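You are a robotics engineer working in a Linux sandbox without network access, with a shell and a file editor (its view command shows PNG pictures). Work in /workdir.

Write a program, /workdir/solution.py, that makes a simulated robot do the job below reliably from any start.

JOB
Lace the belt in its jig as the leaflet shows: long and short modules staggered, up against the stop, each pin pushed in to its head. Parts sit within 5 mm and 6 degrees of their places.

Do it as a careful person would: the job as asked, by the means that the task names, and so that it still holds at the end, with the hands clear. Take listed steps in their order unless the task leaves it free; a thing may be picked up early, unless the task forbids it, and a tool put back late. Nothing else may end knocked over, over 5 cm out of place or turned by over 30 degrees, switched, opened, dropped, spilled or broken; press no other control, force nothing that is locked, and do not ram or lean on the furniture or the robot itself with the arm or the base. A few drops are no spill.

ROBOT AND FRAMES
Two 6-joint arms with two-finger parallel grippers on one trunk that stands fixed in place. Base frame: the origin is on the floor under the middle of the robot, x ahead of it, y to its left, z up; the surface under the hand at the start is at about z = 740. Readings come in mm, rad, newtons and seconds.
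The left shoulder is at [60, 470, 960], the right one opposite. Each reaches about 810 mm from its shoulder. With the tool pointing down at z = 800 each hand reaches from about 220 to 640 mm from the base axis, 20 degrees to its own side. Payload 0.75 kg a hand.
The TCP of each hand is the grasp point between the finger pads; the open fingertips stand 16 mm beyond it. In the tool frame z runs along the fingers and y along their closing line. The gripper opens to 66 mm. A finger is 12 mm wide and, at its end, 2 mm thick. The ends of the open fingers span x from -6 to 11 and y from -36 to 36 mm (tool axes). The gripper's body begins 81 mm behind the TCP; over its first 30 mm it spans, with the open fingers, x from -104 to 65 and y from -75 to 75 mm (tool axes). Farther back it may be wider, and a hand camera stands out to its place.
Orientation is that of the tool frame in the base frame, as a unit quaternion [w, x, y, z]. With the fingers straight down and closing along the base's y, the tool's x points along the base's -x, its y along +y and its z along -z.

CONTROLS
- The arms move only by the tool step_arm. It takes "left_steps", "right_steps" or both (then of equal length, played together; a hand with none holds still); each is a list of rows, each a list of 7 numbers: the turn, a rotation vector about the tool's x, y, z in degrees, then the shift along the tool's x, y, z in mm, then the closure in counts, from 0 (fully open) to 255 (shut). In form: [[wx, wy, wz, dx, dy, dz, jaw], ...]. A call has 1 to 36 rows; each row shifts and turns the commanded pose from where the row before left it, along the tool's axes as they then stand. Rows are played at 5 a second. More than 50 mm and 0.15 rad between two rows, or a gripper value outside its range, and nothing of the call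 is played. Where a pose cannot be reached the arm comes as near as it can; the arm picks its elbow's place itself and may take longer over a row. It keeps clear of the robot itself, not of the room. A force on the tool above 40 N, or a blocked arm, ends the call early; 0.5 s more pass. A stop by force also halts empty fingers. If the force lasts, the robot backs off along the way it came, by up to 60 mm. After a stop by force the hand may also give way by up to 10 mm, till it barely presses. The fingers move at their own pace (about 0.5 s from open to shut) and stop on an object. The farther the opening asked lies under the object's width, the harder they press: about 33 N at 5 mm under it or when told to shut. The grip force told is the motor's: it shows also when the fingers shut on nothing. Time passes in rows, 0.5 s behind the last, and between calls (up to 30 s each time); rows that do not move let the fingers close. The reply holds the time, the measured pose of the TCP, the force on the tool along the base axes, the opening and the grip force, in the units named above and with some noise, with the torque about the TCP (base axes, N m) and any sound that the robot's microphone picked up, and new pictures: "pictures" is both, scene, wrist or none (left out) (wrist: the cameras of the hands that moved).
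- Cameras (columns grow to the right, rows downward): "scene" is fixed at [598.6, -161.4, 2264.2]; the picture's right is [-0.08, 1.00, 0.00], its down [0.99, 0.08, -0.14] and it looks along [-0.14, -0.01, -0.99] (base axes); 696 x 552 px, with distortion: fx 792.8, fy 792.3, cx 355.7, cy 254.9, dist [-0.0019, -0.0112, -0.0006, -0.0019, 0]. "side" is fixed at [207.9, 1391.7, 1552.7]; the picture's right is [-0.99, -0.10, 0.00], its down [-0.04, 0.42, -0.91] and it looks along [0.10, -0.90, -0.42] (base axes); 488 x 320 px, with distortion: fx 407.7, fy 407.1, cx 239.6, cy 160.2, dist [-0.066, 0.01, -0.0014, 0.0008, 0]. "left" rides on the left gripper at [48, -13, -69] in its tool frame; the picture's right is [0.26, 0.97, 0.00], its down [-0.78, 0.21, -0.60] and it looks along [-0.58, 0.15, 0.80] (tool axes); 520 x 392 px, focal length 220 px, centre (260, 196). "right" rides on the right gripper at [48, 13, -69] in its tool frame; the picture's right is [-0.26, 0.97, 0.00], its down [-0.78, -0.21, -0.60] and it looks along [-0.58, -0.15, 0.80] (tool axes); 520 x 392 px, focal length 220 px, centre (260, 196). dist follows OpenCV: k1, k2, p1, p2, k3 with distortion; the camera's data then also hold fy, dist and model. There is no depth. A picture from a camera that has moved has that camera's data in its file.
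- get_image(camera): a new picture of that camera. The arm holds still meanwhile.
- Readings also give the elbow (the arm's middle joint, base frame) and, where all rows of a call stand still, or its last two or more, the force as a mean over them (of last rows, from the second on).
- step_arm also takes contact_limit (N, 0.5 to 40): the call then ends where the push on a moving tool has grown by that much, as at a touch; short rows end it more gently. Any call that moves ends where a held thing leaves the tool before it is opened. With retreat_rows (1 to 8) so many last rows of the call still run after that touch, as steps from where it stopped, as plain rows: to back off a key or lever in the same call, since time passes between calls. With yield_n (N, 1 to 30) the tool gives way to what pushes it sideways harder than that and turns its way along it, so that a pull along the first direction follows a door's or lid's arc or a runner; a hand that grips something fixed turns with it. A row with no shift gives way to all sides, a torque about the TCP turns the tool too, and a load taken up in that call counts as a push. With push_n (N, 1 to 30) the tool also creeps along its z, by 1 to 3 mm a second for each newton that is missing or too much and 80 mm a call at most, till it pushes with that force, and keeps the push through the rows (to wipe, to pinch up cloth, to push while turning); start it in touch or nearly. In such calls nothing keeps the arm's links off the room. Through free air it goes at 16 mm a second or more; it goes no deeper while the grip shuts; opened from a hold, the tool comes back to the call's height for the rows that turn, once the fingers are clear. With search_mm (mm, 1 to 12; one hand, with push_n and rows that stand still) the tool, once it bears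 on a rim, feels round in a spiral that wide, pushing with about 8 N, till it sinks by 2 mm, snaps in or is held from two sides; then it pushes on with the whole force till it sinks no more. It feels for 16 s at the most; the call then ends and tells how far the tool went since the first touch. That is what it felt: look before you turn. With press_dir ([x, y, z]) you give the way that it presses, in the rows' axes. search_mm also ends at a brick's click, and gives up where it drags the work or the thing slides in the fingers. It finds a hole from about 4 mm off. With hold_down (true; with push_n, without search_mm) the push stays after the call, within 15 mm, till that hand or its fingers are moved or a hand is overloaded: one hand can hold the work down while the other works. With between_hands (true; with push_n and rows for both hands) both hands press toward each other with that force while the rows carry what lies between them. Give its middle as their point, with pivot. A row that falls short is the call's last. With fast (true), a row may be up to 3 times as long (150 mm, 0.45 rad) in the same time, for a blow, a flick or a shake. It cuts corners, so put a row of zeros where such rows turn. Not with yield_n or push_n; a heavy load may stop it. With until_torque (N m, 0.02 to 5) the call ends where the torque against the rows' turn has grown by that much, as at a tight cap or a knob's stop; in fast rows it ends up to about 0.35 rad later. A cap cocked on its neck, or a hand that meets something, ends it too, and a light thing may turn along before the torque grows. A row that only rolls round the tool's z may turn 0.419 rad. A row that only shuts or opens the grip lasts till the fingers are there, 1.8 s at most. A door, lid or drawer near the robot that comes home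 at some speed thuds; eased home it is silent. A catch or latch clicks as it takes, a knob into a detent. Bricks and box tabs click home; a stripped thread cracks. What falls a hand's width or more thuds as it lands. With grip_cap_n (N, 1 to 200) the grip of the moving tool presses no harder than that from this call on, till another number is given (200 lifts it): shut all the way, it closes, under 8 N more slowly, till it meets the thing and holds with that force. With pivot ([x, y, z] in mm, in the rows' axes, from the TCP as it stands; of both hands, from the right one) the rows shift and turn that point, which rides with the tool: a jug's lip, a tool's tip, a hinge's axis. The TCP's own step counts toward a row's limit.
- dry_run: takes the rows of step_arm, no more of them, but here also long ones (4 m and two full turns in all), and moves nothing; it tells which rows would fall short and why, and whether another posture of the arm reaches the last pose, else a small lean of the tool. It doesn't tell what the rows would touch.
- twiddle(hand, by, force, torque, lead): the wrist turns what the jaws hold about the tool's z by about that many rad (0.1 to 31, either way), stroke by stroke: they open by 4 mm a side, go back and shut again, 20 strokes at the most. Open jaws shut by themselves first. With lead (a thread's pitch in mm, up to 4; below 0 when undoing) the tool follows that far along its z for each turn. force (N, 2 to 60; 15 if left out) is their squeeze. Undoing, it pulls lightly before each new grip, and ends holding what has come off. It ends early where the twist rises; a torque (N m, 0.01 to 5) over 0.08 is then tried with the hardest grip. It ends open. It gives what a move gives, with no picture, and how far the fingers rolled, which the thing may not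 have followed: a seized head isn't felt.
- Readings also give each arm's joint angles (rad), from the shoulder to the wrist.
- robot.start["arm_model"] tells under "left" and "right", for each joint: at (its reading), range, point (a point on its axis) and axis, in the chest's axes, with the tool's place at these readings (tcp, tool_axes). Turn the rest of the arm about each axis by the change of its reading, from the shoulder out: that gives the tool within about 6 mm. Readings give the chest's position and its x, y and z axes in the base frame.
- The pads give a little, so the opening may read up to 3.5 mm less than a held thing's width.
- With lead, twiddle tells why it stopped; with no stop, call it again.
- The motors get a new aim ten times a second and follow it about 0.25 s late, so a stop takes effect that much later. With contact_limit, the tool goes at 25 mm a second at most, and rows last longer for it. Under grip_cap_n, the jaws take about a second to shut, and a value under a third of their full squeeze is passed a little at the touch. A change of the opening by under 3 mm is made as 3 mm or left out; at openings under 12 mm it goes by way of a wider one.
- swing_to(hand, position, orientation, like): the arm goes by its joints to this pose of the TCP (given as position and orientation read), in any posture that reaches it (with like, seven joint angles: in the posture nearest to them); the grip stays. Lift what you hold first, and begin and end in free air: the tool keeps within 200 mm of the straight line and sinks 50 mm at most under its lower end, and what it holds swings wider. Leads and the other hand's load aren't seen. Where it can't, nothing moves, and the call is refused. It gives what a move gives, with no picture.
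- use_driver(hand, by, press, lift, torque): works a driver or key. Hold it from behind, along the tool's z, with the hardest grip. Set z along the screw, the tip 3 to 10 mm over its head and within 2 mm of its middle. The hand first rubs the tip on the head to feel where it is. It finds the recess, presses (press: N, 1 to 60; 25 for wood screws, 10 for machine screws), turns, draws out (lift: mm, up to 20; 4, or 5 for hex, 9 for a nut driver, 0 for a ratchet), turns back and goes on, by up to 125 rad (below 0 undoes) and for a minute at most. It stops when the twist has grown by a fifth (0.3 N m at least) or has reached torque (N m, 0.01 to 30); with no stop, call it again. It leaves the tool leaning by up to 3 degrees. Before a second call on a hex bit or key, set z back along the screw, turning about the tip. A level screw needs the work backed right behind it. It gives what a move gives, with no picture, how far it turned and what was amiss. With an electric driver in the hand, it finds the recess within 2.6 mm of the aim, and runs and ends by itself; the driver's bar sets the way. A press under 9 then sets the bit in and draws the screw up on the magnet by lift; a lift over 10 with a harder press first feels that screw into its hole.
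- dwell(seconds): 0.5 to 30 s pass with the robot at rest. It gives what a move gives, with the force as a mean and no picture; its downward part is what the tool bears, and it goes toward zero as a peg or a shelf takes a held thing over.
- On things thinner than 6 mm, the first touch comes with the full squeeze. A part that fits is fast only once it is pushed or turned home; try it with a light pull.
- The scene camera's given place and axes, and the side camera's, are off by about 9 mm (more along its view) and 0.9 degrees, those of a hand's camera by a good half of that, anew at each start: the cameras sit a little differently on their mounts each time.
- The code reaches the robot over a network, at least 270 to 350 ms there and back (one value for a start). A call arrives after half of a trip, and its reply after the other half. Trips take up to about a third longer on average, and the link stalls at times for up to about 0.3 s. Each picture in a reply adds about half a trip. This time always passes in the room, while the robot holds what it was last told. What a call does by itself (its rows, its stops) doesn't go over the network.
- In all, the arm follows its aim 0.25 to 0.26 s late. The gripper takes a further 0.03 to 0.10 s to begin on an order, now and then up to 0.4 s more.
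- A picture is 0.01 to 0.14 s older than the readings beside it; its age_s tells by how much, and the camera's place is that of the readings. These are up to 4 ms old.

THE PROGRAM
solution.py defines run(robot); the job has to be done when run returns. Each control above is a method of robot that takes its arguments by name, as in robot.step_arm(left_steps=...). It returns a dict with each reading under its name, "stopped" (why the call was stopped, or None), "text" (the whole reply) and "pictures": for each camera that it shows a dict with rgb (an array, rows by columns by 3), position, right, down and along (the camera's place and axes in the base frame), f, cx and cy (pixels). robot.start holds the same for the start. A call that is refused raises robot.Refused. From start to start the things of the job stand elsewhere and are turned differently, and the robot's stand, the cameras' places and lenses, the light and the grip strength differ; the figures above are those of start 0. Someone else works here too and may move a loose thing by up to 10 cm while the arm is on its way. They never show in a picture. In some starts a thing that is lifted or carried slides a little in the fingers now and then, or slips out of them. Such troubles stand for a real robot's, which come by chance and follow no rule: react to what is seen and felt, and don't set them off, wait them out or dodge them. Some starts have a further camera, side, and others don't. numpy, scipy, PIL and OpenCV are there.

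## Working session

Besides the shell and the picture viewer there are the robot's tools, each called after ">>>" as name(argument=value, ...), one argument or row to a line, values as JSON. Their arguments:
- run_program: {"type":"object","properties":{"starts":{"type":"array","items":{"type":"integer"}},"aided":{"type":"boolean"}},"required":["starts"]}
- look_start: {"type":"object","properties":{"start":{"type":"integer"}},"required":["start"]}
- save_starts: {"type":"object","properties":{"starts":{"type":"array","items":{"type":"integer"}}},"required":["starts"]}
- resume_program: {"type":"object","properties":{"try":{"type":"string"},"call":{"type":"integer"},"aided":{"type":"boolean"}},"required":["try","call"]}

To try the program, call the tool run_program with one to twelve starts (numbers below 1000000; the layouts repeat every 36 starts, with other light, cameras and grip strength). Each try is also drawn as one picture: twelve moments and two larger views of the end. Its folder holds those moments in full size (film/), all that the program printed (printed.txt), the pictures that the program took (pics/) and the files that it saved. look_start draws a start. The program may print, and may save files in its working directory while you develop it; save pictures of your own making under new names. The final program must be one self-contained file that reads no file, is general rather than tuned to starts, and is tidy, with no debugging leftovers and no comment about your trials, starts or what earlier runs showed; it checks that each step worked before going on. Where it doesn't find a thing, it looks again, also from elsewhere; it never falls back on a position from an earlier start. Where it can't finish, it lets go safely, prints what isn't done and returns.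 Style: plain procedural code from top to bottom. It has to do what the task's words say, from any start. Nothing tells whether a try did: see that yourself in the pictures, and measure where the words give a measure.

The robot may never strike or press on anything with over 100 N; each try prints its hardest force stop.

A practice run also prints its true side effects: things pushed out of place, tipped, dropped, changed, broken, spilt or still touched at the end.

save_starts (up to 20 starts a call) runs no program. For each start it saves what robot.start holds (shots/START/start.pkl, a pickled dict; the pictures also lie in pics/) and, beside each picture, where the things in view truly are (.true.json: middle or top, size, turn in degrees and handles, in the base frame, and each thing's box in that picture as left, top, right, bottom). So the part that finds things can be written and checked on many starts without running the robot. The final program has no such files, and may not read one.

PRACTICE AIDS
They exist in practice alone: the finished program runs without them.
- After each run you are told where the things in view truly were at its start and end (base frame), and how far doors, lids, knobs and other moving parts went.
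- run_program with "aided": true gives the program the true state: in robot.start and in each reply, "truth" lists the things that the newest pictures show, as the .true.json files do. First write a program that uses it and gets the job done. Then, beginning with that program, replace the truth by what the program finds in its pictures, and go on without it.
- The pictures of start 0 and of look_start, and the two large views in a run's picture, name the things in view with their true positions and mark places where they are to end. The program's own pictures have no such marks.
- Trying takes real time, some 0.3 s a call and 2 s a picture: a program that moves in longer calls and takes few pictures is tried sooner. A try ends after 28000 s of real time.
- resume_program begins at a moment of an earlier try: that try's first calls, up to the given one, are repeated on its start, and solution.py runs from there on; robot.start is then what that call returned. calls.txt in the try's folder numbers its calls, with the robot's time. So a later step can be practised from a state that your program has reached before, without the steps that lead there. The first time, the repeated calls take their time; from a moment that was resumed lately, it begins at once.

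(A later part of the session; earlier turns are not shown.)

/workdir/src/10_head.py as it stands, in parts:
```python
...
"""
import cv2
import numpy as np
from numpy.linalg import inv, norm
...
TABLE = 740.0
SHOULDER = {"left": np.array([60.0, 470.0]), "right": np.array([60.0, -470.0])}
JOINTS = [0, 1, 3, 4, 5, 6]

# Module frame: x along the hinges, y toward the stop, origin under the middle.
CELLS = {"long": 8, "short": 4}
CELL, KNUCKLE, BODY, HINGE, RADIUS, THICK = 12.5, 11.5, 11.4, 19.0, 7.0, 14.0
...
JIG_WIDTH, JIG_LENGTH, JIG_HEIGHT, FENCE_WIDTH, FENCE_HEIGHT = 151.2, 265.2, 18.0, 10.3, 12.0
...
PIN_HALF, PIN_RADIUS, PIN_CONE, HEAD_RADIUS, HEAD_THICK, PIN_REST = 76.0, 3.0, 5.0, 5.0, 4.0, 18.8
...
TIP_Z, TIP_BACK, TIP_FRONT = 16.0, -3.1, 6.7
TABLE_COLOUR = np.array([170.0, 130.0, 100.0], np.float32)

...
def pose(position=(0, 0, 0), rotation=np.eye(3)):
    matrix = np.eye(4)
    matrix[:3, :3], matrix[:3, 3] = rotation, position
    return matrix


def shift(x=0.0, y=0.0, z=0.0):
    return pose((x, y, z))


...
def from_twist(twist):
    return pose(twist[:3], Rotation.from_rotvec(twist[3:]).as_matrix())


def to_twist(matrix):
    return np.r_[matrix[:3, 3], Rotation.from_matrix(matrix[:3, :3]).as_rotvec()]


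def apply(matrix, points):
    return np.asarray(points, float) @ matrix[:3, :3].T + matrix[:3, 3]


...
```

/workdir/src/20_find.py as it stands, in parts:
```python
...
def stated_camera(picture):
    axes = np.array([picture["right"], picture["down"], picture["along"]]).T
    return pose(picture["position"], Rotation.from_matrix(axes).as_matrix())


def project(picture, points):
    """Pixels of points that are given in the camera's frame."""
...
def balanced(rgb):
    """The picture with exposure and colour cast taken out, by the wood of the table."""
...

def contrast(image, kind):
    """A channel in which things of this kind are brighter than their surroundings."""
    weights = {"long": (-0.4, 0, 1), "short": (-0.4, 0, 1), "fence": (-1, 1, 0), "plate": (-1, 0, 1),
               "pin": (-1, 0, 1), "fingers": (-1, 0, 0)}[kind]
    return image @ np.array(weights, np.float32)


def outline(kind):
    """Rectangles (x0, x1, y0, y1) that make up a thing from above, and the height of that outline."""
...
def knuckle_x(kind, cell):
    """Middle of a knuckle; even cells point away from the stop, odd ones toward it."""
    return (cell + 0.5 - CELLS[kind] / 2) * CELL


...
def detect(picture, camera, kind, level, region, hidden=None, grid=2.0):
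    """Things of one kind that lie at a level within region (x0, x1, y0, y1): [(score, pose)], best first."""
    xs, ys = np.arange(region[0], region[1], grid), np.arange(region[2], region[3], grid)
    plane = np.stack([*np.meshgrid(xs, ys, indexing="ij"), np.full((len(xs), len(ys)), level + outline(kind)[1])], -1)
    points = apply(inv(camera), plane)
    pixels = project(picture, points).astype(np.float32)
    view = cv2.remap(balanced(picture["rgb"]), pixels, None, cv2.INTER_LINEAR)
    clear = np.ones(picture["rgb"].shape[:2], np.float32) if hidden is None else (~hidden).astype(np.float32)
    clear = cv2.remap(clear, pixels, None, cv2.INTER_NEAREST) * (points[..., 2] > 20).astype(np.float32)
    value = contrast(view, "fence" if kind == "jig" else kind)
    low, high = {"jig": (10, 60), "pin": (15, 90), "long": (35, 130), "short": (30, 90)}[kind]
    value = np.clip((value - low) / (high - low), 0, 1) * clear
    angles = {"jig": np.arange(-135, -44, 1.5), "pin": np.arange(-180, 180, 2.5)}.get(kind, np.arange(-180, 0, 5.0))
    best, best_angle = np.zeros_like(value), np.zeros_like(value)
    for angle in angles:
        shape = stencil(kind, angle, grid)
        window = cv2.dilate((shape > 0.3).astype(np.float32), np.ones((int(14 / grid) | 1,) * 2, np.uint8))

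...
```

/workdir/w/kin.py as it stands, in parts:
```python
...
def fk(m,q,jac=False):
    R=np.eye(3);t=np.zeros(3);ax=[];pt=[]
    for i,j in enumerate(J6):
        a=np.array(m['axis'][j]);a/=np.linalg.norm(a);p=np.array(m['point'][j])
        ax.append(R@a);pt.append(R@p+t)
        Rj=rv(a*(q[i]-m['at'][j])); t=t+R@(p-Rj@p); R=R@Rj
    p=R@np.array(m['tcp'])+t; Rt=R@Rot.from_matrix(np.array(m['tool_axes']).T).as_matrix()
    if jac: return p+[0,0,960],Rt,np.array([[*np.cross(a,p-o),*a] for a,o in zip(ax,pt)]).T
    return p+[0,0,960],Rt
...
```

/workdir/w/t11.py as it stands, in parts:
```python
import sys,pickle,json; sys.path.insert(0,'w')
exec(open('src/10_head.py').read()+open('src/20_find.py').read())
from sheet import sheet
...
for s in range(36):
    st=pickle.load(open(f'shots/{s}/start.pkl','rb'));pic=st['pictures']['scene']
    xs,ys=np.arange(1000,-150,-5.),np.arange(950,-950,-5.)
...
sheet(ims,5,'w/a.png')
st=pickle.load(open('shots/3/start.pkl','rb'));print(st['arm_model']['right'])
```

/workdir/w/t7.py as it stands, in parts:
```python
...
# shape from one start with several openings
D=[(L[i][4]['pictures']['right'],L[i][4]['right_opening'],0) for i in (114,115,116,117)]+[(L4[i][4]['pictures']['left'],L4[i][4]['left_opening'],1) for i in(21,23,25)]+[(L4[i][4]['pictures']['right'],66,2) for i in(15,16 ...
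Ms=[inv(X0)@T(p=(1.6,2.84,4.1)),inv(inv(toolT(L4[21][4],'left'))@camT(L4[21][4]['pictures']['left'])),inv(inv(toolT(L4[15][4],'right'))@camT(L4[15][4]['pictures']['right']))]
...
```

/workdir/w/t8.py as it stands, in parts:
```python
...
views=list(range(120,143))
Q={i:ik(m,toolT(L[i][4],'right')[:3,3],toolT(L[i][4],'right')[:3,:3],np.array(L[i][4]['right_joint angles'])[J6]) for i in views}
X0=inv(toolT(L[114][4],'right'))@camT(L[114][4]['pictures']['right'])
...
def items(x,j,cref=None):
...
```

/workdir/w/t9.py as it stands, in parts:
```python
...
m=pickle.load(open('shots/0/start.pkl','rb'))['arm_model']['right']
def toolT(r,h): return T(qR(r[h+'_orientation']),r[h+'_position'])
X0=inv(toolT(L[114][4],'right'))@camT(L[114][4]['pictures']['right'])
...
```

View /workdir/w/a.png

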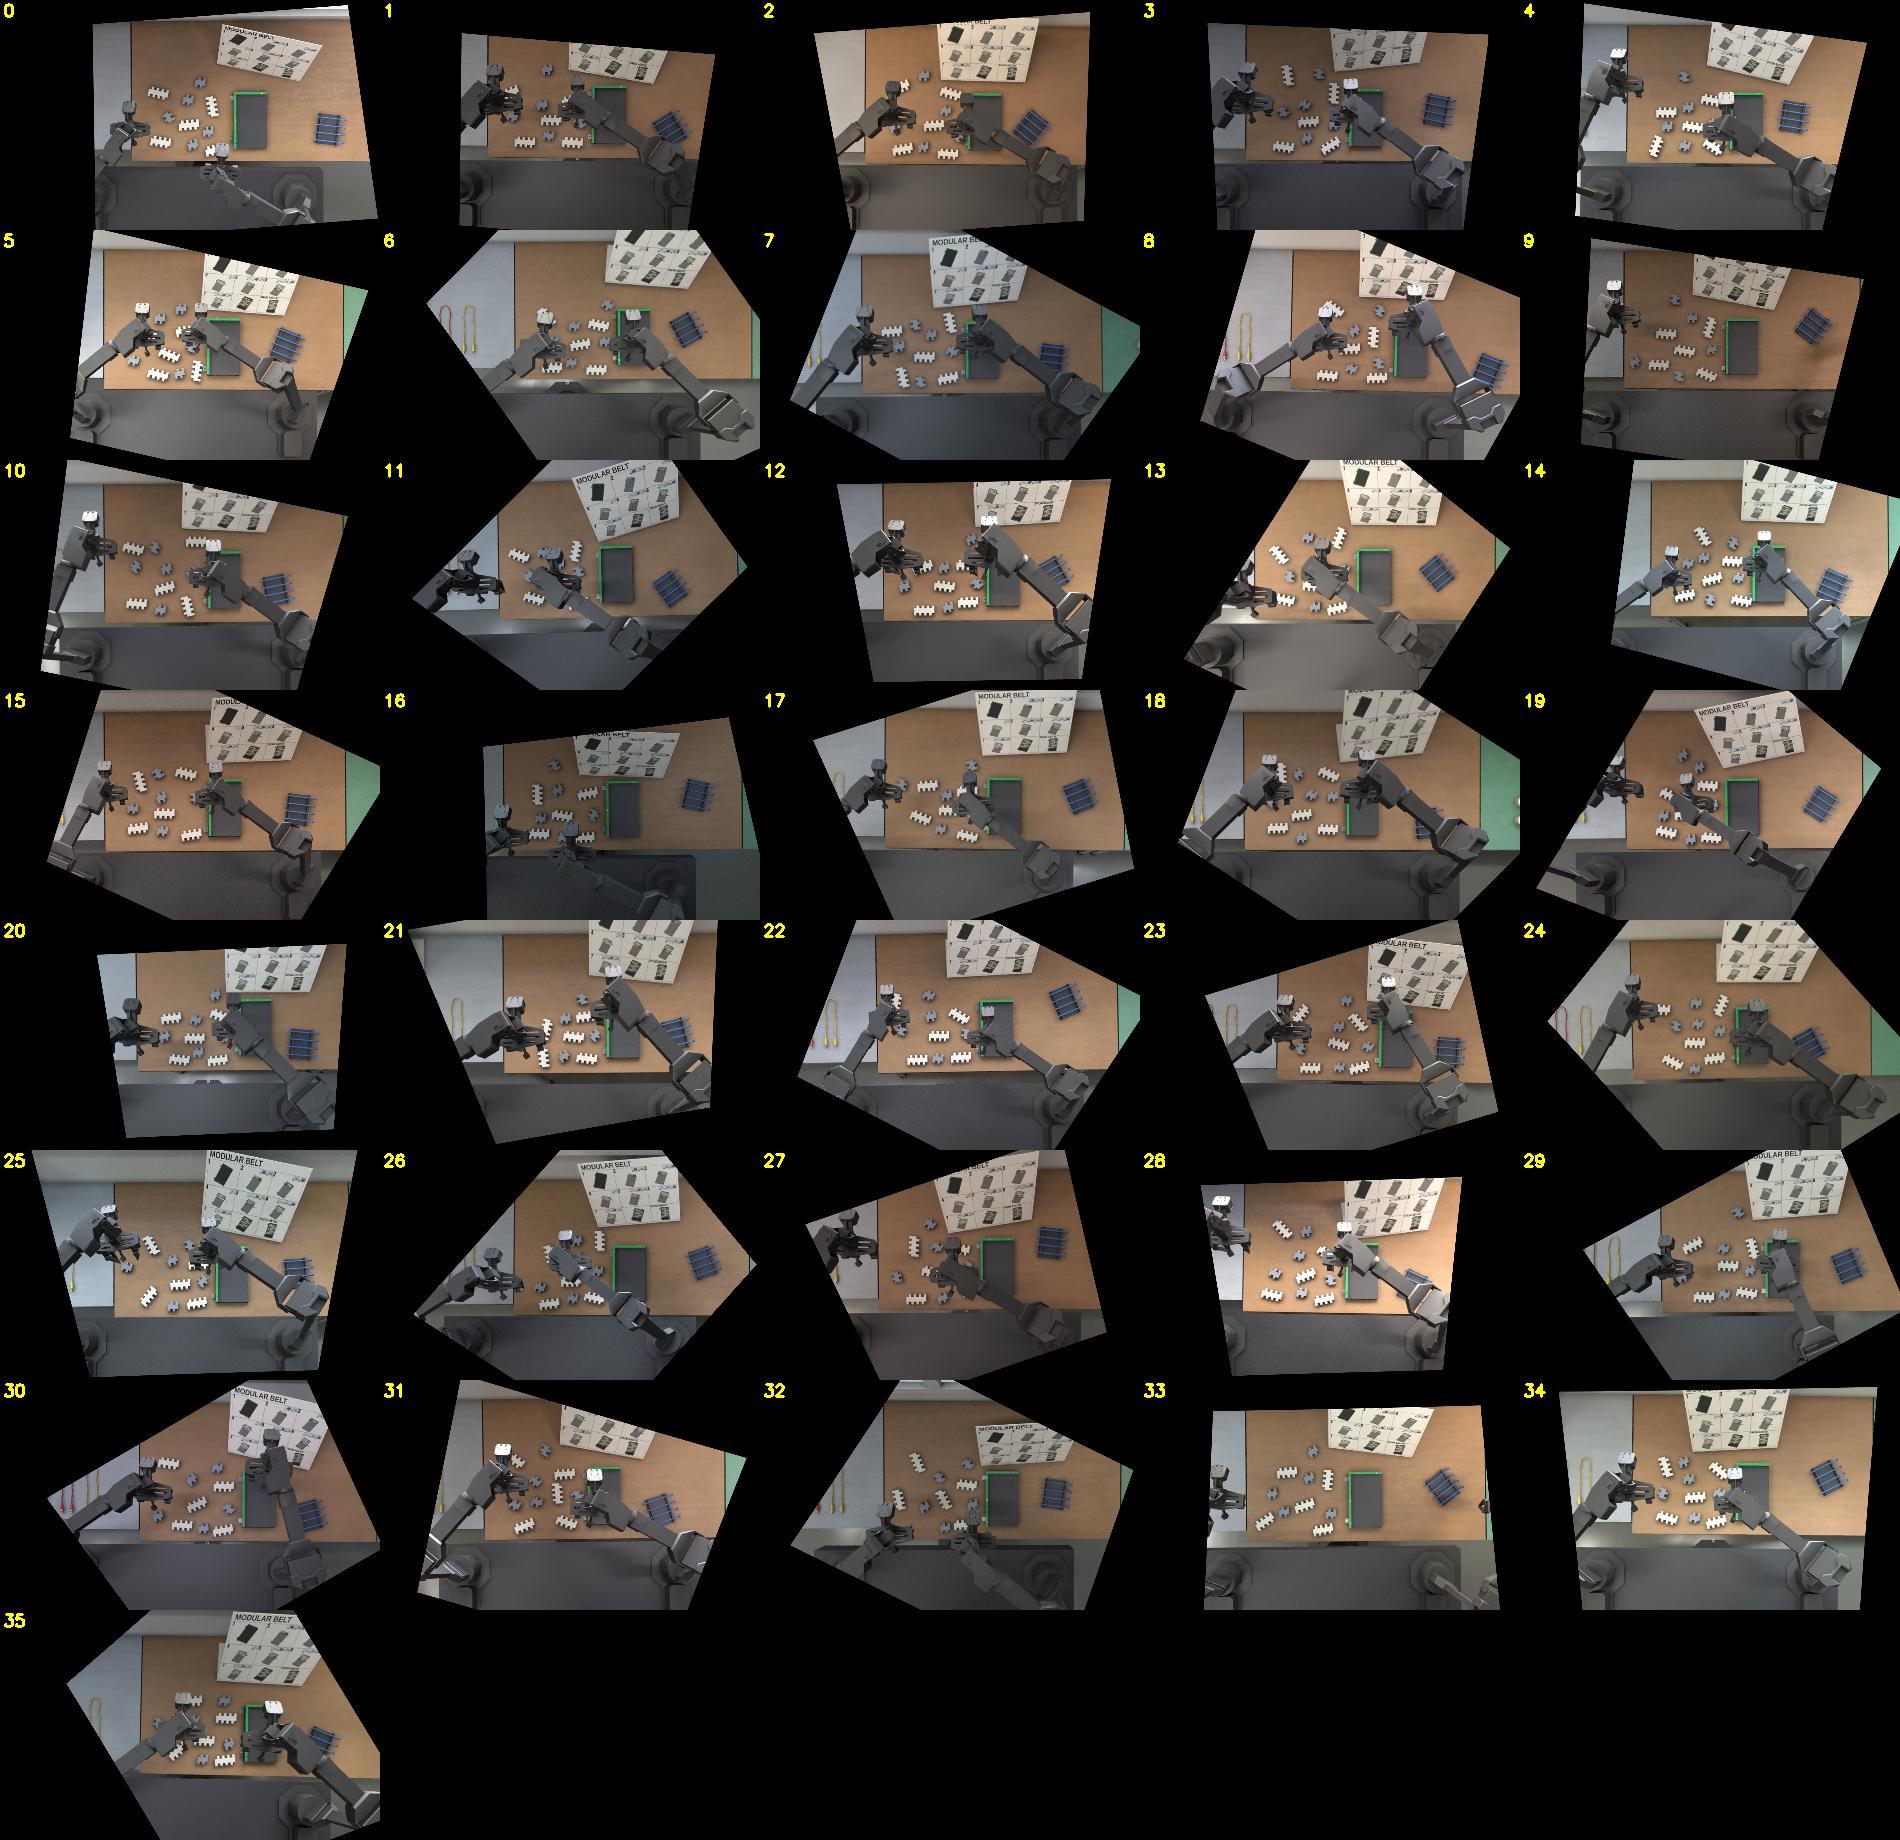

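```bash
cd /workdir; python - <<'E'
s=open('src/10_head.py').read()
s=s.replace('import cv2\n','from itertools import product\nfrom types import SimpleNamespace\n\nimport cv2\n')
s=s.replace('SHOULDER = {"left": np.array([60.0, 470.0]), "right": np.array([60.0, -470.0])}\nJOINTS = [0, 1, 3, 4, 5, 6]\n','HANDS = ("left", "right")\nJOINTS = [0, 1, 3, 4, 5, 6]\nARM_LENGTH, HAND_LENGTH, ELBOW_OFFSET, FULL_OPENING = 606.0, 200.0, 0.196, 66.0\n')
s=s.replace('''    return pose(twist[:3], Rotation.from_rotvec(twist[3:]).as_matrix())
''','''    return pose(twist[:3], cv2.Rodrigues(np.array(twist[3:], float))[0])
''')
s=s.replace('''def apply(matrix''','''def adjoint(matrix):
    """Carries twists from a frame into the frame in which it is given."""
    result = np.kron(np.eye(2), matrix[:3, :3])
    result[:3, 3:] = np.cross(matrix[:3, 3], matrix[:3, :3].T).T
    return result


def amounts(x, y, z, about_x, about_y, about_z):
    """A twist from three lengths and three angles in degrees."""
    return np.r_[x, y, z, np.radians([about_x, about_y, about_z])]


def apply(matrix''')
open('src/10_head.py','w').write(s)
E
cat > src/30_edges.py <<'E'
# ---------------------------------------------------------------- edges of things

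def stretch(start, end, outward, count, channel, margin=0.1):
    """Samples of a straight edge; each row is point, direction, outward side and picture channel."""
    start, way = np.array(start, float), np.subtract(end, start)
    points = start + np.linspace(margin, 1 - margin, count)[:, None] * way
    return np.hstack([points, np.tile(np.r_[way / norm(way), outward, CHANNELS.index(channel)], (count, 1))])


def module_edges(kind, eye):
    half, edges = (CELLS[kind] * CELL - 1) / 2, []
    for cell in range(CELLS[kind]):
        x, side = knuckle_x(kind, cell), 1 if cell % 2 else -1
        gap = (max(-half, x - CELL + KNUCKLE / 2), min(half, x + CELL - KNUCKLE / 2))
        edges.append(stretch((gap[0], -side * BODY, THICK), (gap[1], -side * BODY, THICK), (0, -side, 0), 5, "module"))
        toward = (side * eye[1] - HINGE, eye[2] - RADIUS)
        grazing = np.arctan2(toward[1], toward[0]) - np.arccos(min(RADIUS / norm(toward), 1.0))
        rim = [(side * (HINGE + RADIUS * np.cos(a)), RADIUS + RADIUS * np.sin(a))
               for a in (np.pi / 2, max(grazing, 0.0) / 2 + np.pi / 5, grazing)]
        for flank in (-1, 1):
            at = x + flank * KNUCKLE / 2
            edges.append(stretch((at, side * BODY, THICK), (at, *rim[0]), (flank, 0, 0), 4, "module", 0.18))
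            if grazing < 0.9:
                edges.append(stretch((at, *rim[0]), (at, *rim[1]), (flank, 0, 0), 2, "module", 0.2))
        if grazing > -0.3:
            outward = (0, side * np.cos(grazing), np.sin(grazing))
            edges.append(stretch((x - KNUCKLE / 2, *rim[2]), (x + KNUCKLE / 2, *rim[2]), outward, 5, "module"))
    for end in (-1, 1):
        edges.append(stretch((end * half, -BODY, THICK), (end * half, BODY, THICK), (end, 0, 0), 8, "module"))
    return np.vstack(edges)


def jig_edges(eye):
    out, right, near, edges = FENCE_WIDTH, JIG_WIDTH, -JIG_LENGTH, []
    walls = [((0, 0), (0, near), (1, 0), "fence"), ((-out, out), (-out, near), (-1, 0), "fence"),
             ((0, 0), (right, 0), (0, -1), "fence"), ((-out, out), (right, out), (0, 1), "fence"),
             ((right, 0), (right, out), (1, 0), "fence"), ((-out, near), (0, near), (0, -1), "fence"),
             ((right, 0), (right, near), (1, 0), "plate"), ((0, near), (right, near), (0, -1), "plate")]
    for start, end, facing, channel in walls:
        low, high = (0.0, FENCE_HEIGHT) if channel == "fence" else (-JIG_HEIGHT, 0.0)
        seen = np.dot(facing, eye[:2] - start) > 0
        z, count = low if seen else high, 4 + int(norm(np.subtract(end, start)) / 5)
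        edges.append(stretch((*start, z), (*end, z), (0, 0, -1) if seen else (*facing, 0), count, channel, 0.4 / count))
    return np.vstack(edges)


def pin_edges(eye):
    away = np.hypot(eye[1], eye[2])
    toward, across = np.array([0, eye[1], eye[2]]) / away, np.array([0, -eye[2], eye[1]]) / away
    axis, edges = np.array([1.0, 0, 0]), []
    for side in (-1, 1):
        out = side * across + toward * PIN_RADIUS / away
        shoulder = (PIN_CONE - PIN_HALF) * axis + PIN_RADIUS * out
        neck, head = (PIN_HALF - 10) * axis + PIN_RADIUS * out, PIN_HALF * axis + HEAD_RADIUS * out
        edges += [stretch(shoulder, neck, out, 40, "pin", 0.015),
                  stretch(-PIN_HALF * axis + 0.4 * PIN_RADIUS * out, shoulder, out, 5, "pin", 0.2),
                  stretch(head - HEAD_THICK * axis, head, out, 3, "pin", 0.3)]
    for end, radius, angles in ((1, HEAD_RADIUS, np.linspace(-0.9, 0.9, 8)), (-1, 0.4 * PIN_RADIUS, (-0.3, 0, 0.3))):
        facing = 1 if end * eye[0] < PIN_HALF else -1
        for angle in angles:
            spoke = facing * toward * np.cos(angle) + across * np.sin(angle)
            point = end * PIN_HALF * axis + radius * spoke
            edges.append(stretch(point, point + np.cross(axis, spoke), end * axis, 1, "pin", 0.0))
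    return np.vstack(edges)


def finger_edges(opening):
    edges = []
    for side in (-1, 1):
        y = side * opening / 2
        edges += [stretch((TIP_BACK, y, TIP_Z), (-17.4, y + 4 * side, -24), (-0.3, -side, 0), 24, "fingers"),
                  stretch((TIP_BACK, y, TIP_Z), (TIP_FRONT, y, TIP_Z), (0, 0, 1), 8, "fingers", 0.15),
                  stretch((TIP_FRONT, y + 2.3 * side, TIP_Z), (11.8, y + 12.9 * side, -9), (1, 0.2 * side, 0.2), 20,
                          "fingers")]
    return np.vstack(edges)


def finger_mask(picture, mount, opening):
    """The pixels of a hand camera that its own fingers cover."""
    mask = np.zeros(picture["rgb"].shape[:2], np.uint8)
    corners = np.array([(TIP_BACK, 0, TIP_Z), (TIP_FRONT, 0, TIP_Z), (TIP_FRONT, 2.3, TIP_Z),
                        (-28, 4, -52), (-28, 34, -52), (22, 4, -52), (22, 34, -52)]) + (0, opening / 2, 0)
    for side in (-1, 1):
        pixels = project(picture, apply(inv(mount), corners * (1, side, 1)))
        cv2.fillConvexPoly(mask, cv2.convexHull(np.round(pixels).astype(np.int32)), 1)
    return cv2.dilate(mask, np.ones((9, 9), np.uint8)) > 0


def covered(kind, points, eye):
    """Which of the points a module hides from the eye; all are given in the module's frame."""
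    hidden = np.zeros(len(points), bool)
    for level in (THICK, RADIUS, 2.0):
        below = (points[:, 2] < level - 1.5) & (eye[2] > level)
        share = (level - points[:, 2]) / np.maximum(eye[2] - points[:, 2], 1.0)
        x, y = (points + share[:, None] * (eye - points))[:, :2].T
        for x0, x1, y0, y1 in outline(kind)[0]:
            hidden |= below & (x > x0 - 1) & (x < x1 + 1) & (y > min(y0, y1) - 1.5) & (y < max(y0, y1) + 1.5)
    return hidden


def linearise(picture, place, samples):
    """Pixels of edge samples, their outward normals, and how the pixels move with a twist of the thing."""
    points = apply(place, samples[:, :3])
    depth = np.maximum(points[:, 2:], 1.0)
    lens = place[None, :2, :3] - (points[:, :2] / depth)[:, :, None] * place[2, :3]
    lens *= picture["f"] / depth[:, :, None]
    along, outward = (lens @ samples[:, 3:6, None])[..., 0], (lens @ samples[:, 6:9, None])[..., 0]
    normals = along[:, ::-1] * (-1, 1) / (norm(along, axis=1, keepdims=True) + 1e-9)
    normals *= np.sign((normals * outward).sum(1, keepdims=True))
    return project(picture, points), normals, np.concatenate([lens, np.cross(samples[:, None, :3], lens)], -1)


def nearest_edges(view, samples, pixels, normals, radius):
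    """How far outward of each sample the picture turns darker, and whether it does so at all."""
    steps = np.arange(-radius - 1.5, radius + 1.6, 0.5)
    line = pixels[:, None] + steps[None, :, None] * normals[:, None]
    channel = np.broadcast_to(samples[:, 9:], line.shape[:2])
    values = map_coordinates(view.channels, [channel, line[..., 1], line[..., 0]], order=1, mode="nearest")
    fall = values[:, :-2] - values[:, 2:]
    before, middle, after, steps = fall[:, :-2], fall[:, 1:-1], fall[:, 2:], steps[2:-2]
    merit = middle * np.exp(-0.5 * (steps / (radius + 0.5)) ** 2) * (middle >= np.maximum(before, after))
    best = np.arange(len(pixels)), merit.argmax(1)
    curve = np.minimum(before[best] - 2 * middle[best] + after[best], -1e-6)
    return steps[best[1]] + 0.25 * np.clip((before[best] - after[best]) / curve, -1, 1), merit[best] > 3.5


def likely_starts(view, samples, pixels, normals, motion, spread):
    """Draws from the prior under which the edges meet the picture best."""
    draws = np.random.default_rng(0).normal(size=(int(min(60 * spread ** 1.5, 4000)), 6)) * 1.3
    score = np.zeros(len(draws))
    for channel in np.unique(samples[:, 9]).astype(int):
        use = np.flatnonzero(samples[:, 9] == channel)[::2]
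        blur = np.clip(spread / 5, 1.0, 4.0)
        down, right = np.gradient(cv2.GaussianBlur(view.channels[channel], (0, 0), blur) * blur)
        at = (pixels[use] + np.einsum("nij,kj->kni", motion[use], draws)).astype(np.float32)
        fall = -cv2.remap(right, at, None, cv2.INTER_LINEAR) * normals[use, 0]
        fall -= cv2.remap(down, at, None, cv2.INTER_LINEAR) * normals[use, 1]
        score += np.tanh(fall / 12).sum(1)
    return [np.zeros(6), *draws[np.argsort(-score)[:5]]]


def fit_edges(view, samples, mean, root, start, radius):
    """The pose near mean (prior: root times a unit normal) that lays the edges on those of the picture."""
    glow = 0.25 * (samples[0, 9] == CHANNELS.index("module"))
    state = np.r_[start, 0.0]
    for radius in (radius, 0.6 * radius + 0.8, 0.3 * radius + 1.4, 2.0, 1.5):
        place = mean @ from_twist(root @ state[:6])
        pixels, normals, motion = linearise(view.picture, place, samples)
        offset, found = nearest_edges(view, samples, pixels, normals, radius)
        slopes = np.einsum("ni,nij->nj", normals, motion)
        jac = np.c_[slopes @ root, np.full(len(samples), GLOW_SPREAD)]
        goal = offset - glow + jac[:, :6] @ state[:6]
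        for _ in range(3):
            weight = found / EDGE_NOISE ** 2 / (1 + ((goal - jac @ state) / max(0.4, radius / 4)) ** 2)
            state = np.linalg.solve(jac.T @ (jac * weight[:, None]) + np.eye(7), jac.T @ (weight * goal))
    slopes = np.c_[slopes, jac[:, 6]]
    information = slopes.T @ (slopes * weight[:, None]) + np.diag([0, 0, 0, 0, 0, 0, 1])
    pull = slopes.T @ (weight * (offset - glow))
    tie = information[:6, 6] / information[6, 6]
    return SimpleNamespace(place=place, quality=np.mean(found & (np.abs(goal - jac @ state) < 0.8)),
                           information=information[:6, :6] - np.outer(tie, information[6, :6]),
                           pull=pull[:6] - tie * pull[6], surprise=norm(state[:6]))


E
cat > src/40_filter.py <<'E'
# ---------------------------------------------------------------- the arms' geometry

def new_arm(start, hand):
    model = start["arm_model"][hand]
    axes, points = np.array(model["axis"])[JOINTS], np.array(model["point"])[JOINTS]
    base = shift(*start["chest position"])
    return SimpleNamespace(
        base=base, shoulder=apply(base, points[1]), points=points, axes=axes / norm(axes, axis=1, keepdims=True),
        at=np.array(model["at"])[JOINTS], limits=np.array(model["range"])[JOINTS],
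        tool=pose(model["tcp"], Rotation.from_matrix(np.array(model["tool_axes"]).T).as_matrix()),
        joints=np.array(model["at"])[JOINTS], command=None, jaw=0.0, opening=FULL_OPENING, held=None,
        play=np.array(PLAY), play_cov=np.array([np.diag([0.006, 0.003]) ** 2] * 6))


def forward(arm, joints):
    """The tool's pose at these joint angles, and the twist of each joint."""
    frame, axes, points = arm.base, [], []
    for axis, point, angle in zip(arm.axes, arm.points, joints - arm.at):
        axes.append(frame[:3, :3] @ axis)
        points.append(apply(frame, point))
        spin = cv2.Rodrigues(axis * angle)[0]
        frame = frame @ pose(point - spin @ point, spin)
    return frame @ arm.tool, np.hstack([np.cross(points, axes), axes]).T


def refine(arm, joints, target):
    for _ in range(3):
        frame, twists = forward(arm, joints)
        joints = joints + np.linalg.lstsq(adjoint(inv(frame)) @ twists, to_twist(inv(frame) @ target), rcond=None)[0]
    return joints


def inverse(arm, target):
    """Joint angles for a tool pose with the elbow up and the wrist bent down, or None out of reach."""
    wrist = target[:3, 3] - HAND_LENGTH * target[:3, 2] - arm.shoulder
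    if not 150 < norm(wrist) < ARM_LENGTH - 4:
        return None
    bend = 2 * np.arccos(norm(wrist) / ARM_LENGTH)
    joints = np.array([arm.axes[0, 2] * np.arctan2(wrist[1], wrist[0]),
                       np.arccos(wrist[2] / norm(wrist)) - bend / 2 - ELBOW_OFFSET, bend + ELBOW_OFFSET, 0, 1, 0])
    for joint, column in ((3, 2), (4, 2), (5, 0)):
        frame, twists = forward(arm, joints)
        axis, now, goal = twists[3:, joint], frame[:3, column], target[:3, column]
        joints[joint] += np.arctan2(axis @ np.cross(now, goal), now @ goal - (axis @ now) * (axis @ goal))
    return refine(arm, joints, target)


# ---------------------------------------------------------------- the filter

def put(w, name, value, spread, parent=None):
    """Enter a pose or a set of joint errors into the filter, or start it afresh."""
    if name not in w.index:
        w.index[name] = slice(len(w.cov), len(w.cov) + 6)
        w.cov = np.pad(w.cov, (0, 6))
    index = w.index[name]
    w.value[name], w.parent[name] = value, parent
    w.cov[index, :] = w.cov[:, index] = 0
    w.cov[index, index] = np.diag(np.square(spread))


def loosen(w, name, spread, about=np.eye(4)):
    """Allow for a thing having been moved; about is a frame given in the thing's own."""
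    root = adjoint(about) * spread
    w.cov[w.index[name], w.index[name]] += root @ root.T


def joint_errors(w, hand):
    return w.value[hand + " zero"] + w.value[hand + " bend"]


def chain(w, name):
    """Pose of a hand, camera or thing in the base frame, and its twist for each number in the filter."""
    jac = np.zeros((6, len(w.cov)))
    if name in HANDS:
        frame, twists = forward(w.arm[name], w.arm[name].joints + joint_errors(w, name))
        jac[:, w.index[name + " zero"]] = jac[:, w.index[name + " bend"]] = twists
        return frame, jac
    frame, jac = chain(w, w.parent[name]) if w.parent[name] else (np.eye(4), jac)
    frame = frame @ w.value[name]
    jac[:, w.index[name]] += adjoint(frame)
    return frame, jac


def where(w, name):
    return chain(w, name)[0]


def relative(w, camera, name):
    """Pose of a thing in a camera's frame, and its twist for each number in the filter."""
    (eye, eye_jac), (frame, jac) = chain(w, camera), chain(w, name)
    return inv(eye) @ frame, adjoint(inv(frame)) @ (jac - eye_jac)


def update(w, camera, name, seen, noise):
    """Iterated Kalman step for one thing as one camera sees it."""
    before, change = dict(w.value), np.zeros(len(w.cov))
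    for _ in range(3):
        place, jac = relative(w, camera, name)
        miss = to_twist(inv(seen.place) @ place) - jac @ change
        gain = w.cov @ jac.T @ inv(np.eye(6) + seen.information @ (jac @ w.cov @ jac.T + noise))
        change = gain @ (seen.pull - seen.information @ miss)
        for key, value in before.items():
            step = change[w.index[key]]
            w.value[key] = value + step if value.ndim == 1 else value @ from_twist(step)
    w.cov -= gain @ seen.information @ jac @ w.cov
    w.cov = (w.cov + w.cov.T) / 2


def take_readings(w, reply):
    """Note joints and openings; the errors that change with posture fade as the joints move."""
    for hand, arm in w.arm.items():
        if hand + "_position" not in reply:
            continue
        joints = np.array(reply[hand + "_joint angles"])[JOINTS]
        read = pose(reply[hand + "_position"], Rotation.from_quat(np.roll(reply[hand + "_orientation"], -1)).as_matrix())
        frame, twists = forward(arm, joints)
        scale = np.array([0.01, 0.01, 0.01, 1, 1, 1])
        jac = np.vstack([scale[:, None] * (adjoint(inv(frame)) @ twists), np.eye(6)])
        joints = joints + np.linalg.lstsq(jac, np.r_[scale * to_twist(inv(frame) @ read), np.zeros(6)], rcond=None)[0]
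        moved, index = np.abs(joints - arm.joints), w.index[hand + " bend"]
        keep = np.exp(-norm(moved * (1, 1, 1, 0.5, 0.5, 0.25)) / 0.7)
        w.value[hand + " bend"] = w.value[hand + " bend"] * keep
        w.cov[index, :] *= keep
        w.cov[:, index] *= keep
        w.cov[index, index] += np.diag((1 - keep ** 2) * np.square(BEND_SPREAD) + np.minimum(moved / 3, 0.0005) ** 2)
        arm.joints, arm.opening = joints, reply[hand + "_opening"]


def new_world(robot):
    start = robot.start
    w = SimpleNamespace(robot=robot, value={}, parent={}, index={}, cov=np.zeros((0, 0)), kind={}, laid={}, laced=[],
                        leaflet=np.zeros((0, 3)), arm={hand: new_arm(start, hand) for hand in HANDS})
    put(w, "scene camera", stated_camera(start["pictures"]["scene"]), amounts(10, 10, 15, 1, 1, 1))
    for hand in HANDS:
        put(w, hand + " zero", np.zeros(6), np.radians([1.5, 1.5, 1.5, 2.2, 2.2, 2.2]))
        put(w, hand + " bend", np.zeros(6), BEND_SPREAD)
        put(w, hand + " fingers", np.eye(4), np.zeros(6), hand)
    take_readings(w, start)
    for hand in HANDS:
        mount = inv(where(w, hand)) @ stated_camera(start["pictures"][hand])
        put(w, hand + " camera", mount, amounts(4, 4, 5, 0.6, 0.6, 0.6), hand)
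    return w


# ---------------------------------------------------------------- looking

def visible_edges(w, view, name, place):
    eye, kind = inv(place)[:3, 3], w.kind.get(name)
    if kind is None:
        samples = finger_edges(w.arm[w.parent[name]].opening)
    else:
        samples = module_edges(kind, eye) if kind in CELLS else jig_edges(eye) if kind == "jig" else pin_edges(eye)
    points = apply(place, samples[:, :3])
    x, y = project(view.picture, points).T
    rows, columns = view.hidden.shape
    inside = (points[:, 2] > 25) & (x > 3) & (x < columns - 4) & (y > 3) & (y < rows - 4)
    if kind is None:
        return samples[inside]
    inside[inside] = ~view.hidden[y[inside].astype(int), x[inside].astype(int)]
    frame = where(w, name)
    for other in w.kind:
        if inside.any() and other != name and w.kind[other] in CELLS:
            into = inv(where(w, other)) @ frame
            inside[inside] = ~covered(w.kind[other], apply(into, samples[inside, :3]), apply(into, eye))
    return samples[inside]


def measure(w, view, name):
    """Fit one thing's edges and feed the result to the filter; the thing joins view.seen or view.missed."""
    mean, jac = relative(w, view.camera, name)
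    samples = visible_edges(w, view, name, mean)
    if len(samples) < 24:
        return False
    distance = np.median(norm(apply(mean, samples[:, :3]), axis=1))
    noise = np.diag(np.square(amounts(0.08, 0.08, 0.15, 0.15, 0.1, 0.05) * max(distance / 100, 0.8)))
    variances, directions = np.linalg.eigh(jac @ w.cov @ jac.T + noise)
    root = directions * np.sqrt(np.maximum(variances, 0))
    pixels, normals, motion = linearise(view.picture, mean, samples)
    spread = np.percentile(norm(motion @ root, axis=(1, 2)), 70)
    if spread < 1.6:
        best = fit_edges(view, samples, mean, root, np.zeros(6), 2.0 + 2 * spread)
    else:
        fits = [fit_edges(view, samples, mean, root, start, min(3.0 + spread / 2, 14.0))
                for start in likely_starts(view, samples, pixels, normals, motion @ root, spread)]
        best = max(fits, key=lambda fit: fit.quality - 0.002 * fit.surprise ** 2)
        samples = visible_edges(w, view, name, best.place)
        if len(samples) < 24:
            return False
        best = fit_edges(view, samples, mean, root, np.linalg.solve(root, to_twist(inv(mean) @ best.place)), 3.0)
    view.quality[name] = best.quality
    if best.quality < GOOD_FIT or best.surprise > 7:
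        return False
    update(w, view.camera, name, best, noise)
    view.seen.add(name)
    return True


def new_view(w, source, picture):
    image = balanced(picture["rgb"])
    hidden = np.zeros(image.shape[:2], bool)
    if source in HANDS:
        hidden = finger_mask(picture, w.value[source + " camera"], w.arm[source].opening)
    return SimpleNamespace(picture=picture, camera=source + " camera", hidden=hidden, seen=set(), quality={},
                           channels=np.stack([contrast(image, channel) for channel in CHANNELS]))


def snapshot(w, source):
    reply = w.robot.get_image(camera=source)
    take_readings(w, reply)
    return new_view(w, source, reply["pictures"][source])


def measure_around(w, view):
    """Measure everything near a hand camera that has not been measured in this view, nearest first."""
    eye = where(w, view.camera)[:3, 3]
    distance = {name: norm(where(w, name)[:3, 3] - eye) for name in w.kind}
    distance["jig"] -= 150
    for name in sorted(distance, key=distance.get):
        if distance[name] < 300 and name not in view.seen:
            measure(w, view, name)


E
python - <<'E'
s=open('/workdir/src/10_head.py').read()
s=s.replace('''TABLE_COLOUR =''','''
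# Friction of the joints in rad: the command's lead at rest, and the dead band to either side of it.
PLAY = [(0.0, 0.006), (-0.015, 0.011), (-0.010, 0.009), (0.0, 0.002), (0.0, 0.002), (0.0, 0.0065)]
BEND_SPREAD = np.array([0.002, 0.003, 0.003, 0.005, 0.005, 0.005])

CHANNELS = ("module", "fence", "plate", "pin", "fingers")
EDGE_NOISE, GLOW_SPREAD, GOOD_FIT = 0.35, 0.2, 0.5
TABLE_COLOUR =''')
open('/workdir/src/10_head.py','w').write(s)
s=open('/workdir/src/20_find.py').read()
s=s.replace('''def contrast(image, kind):
    """A channel in which things of this kind are brighter than their surroundings."""
    weights = {"long": (-0.4, 0, 1), "short": (-0.4, 0, 1), "fence": (-1, 1, 0), "plate": (-1, 0, 1),
               "pin": (-1, 0, 1), "fingers": (-1, 0, 0)}[kind]
    return image @ np.array(weights, np.float32)''','''def contrast(image, channel):
    """A mix of colours in which such things are brighter than their surroundings."""
    weights = {"module": (-0.4, 0, 1), "fence": (-1, 1, 0), "plate": (-1, 0, 1), "pin": (-1, 0, 1), "fingers": (-1, 0, 0)}
    return image @ np.array(weights[channel], np.float32)''')
s=s.replace('contrast(view, "fence" if kind == "jig" else kind)','contrast(view, {"jig": "fence", "pin": "pin"}.get(kind, "module"))')
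open('/workdir/src/20_find.py','w').write(s)
E
python - <<'E'
import pickle,numpy as np
L=pickle.load(open('/workdir/runs/005_start0/log.pkl','rb'))
for i in range(112,143): print(i,L[i][0],L[i][1],np.round(L[i][2]),list(L[i][4]['pictures']),L[i][4]['right_opening'])
print(list(L[0][4].keys()))
E
```

```text
112 f right [ 500. -200.  830.] [] 66.0
113 f right [ 500. -200.  830.] [] 66.0
114 g right [ 420. -480.  830.] ['right'] 66.0
115 g right [ 420. -480.  830.] ['right'] 48.9
116 g right [ 420. -480.  830.] ['right'] 33.0
117 g right [ 420. -480.  830.] ['right'] 16.9
118 g right [ 420. -480.  830.] ['right'] 9.9
119 g right [ 420. -480.  830.] ['right'] 0.0
120 v right [ 380. -300.  900.] ['right'] 66.0
121 v right [ 380. -300.  830.] ['right'] 66.0
122 v right [ 440. -290.  810.] ['right'] 66.0
123 v right [ 300. -280.  830.] ['right'] 66.0
124 v right [ 380. -300.  900.] ['right'] 66.0
125 v right [ 380. -260.  830.] ['right'] 66.0
126 v right [ 400. -200.  850.] ['right'] 66.0
127 v right [ 400. -120.  830.] ['right'] 66.0
128 v right [350. -60. 830.] ['right'] 66.0
129 v right [300. -60. 830.] ['right'] 66.0
130 v right [400. -40. 830.] ['right'] 66.0
131 v right [400. -60. 830.] ['right'] 66.0
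132 v right [ 400. -220.  850.] ['right'] 66.0
133 v right [ 400. -400.  830.] ['right'] 66.0
134 v right [ 450. -400.  800.] ['right'] 66.0
135 v right [ 350. -400.  800.] ['right'] 66.0
136 v right [ 355. -670.  850.] ['right'] 66.0
137 v right [ 374. -670.  800.] ['right'] 66.0
138 v right [ 336. -700.  800.] ['right'] 66.0
139 v right [ 355. -650.  850.] ['right'] 66.0
140 v right [ 355. -650.  830.] ['right'] 66.0
141 v right [ 355. -650.  830.] ['right'] 66.0
142 v right [ 300. -600. 1000.] ['right'] 66.0
['stopped', 'text', 'time_s', 'left_position', 'left_orientation', 'left_force', 'left_ft_torque', 'left_opening', 'left_gripper_force', 'left_joint angles', 'left_elbow', 'right_position', 'right_orientation', 'right_force', 'right_ft_torque', 'right_opening', 'right_gripper_force', 'right_joint angles', 'right_elbow', "right joints allow a turn about the tool's z of", 'chest position', 'chest axes', 'truth', 'pictures']
```

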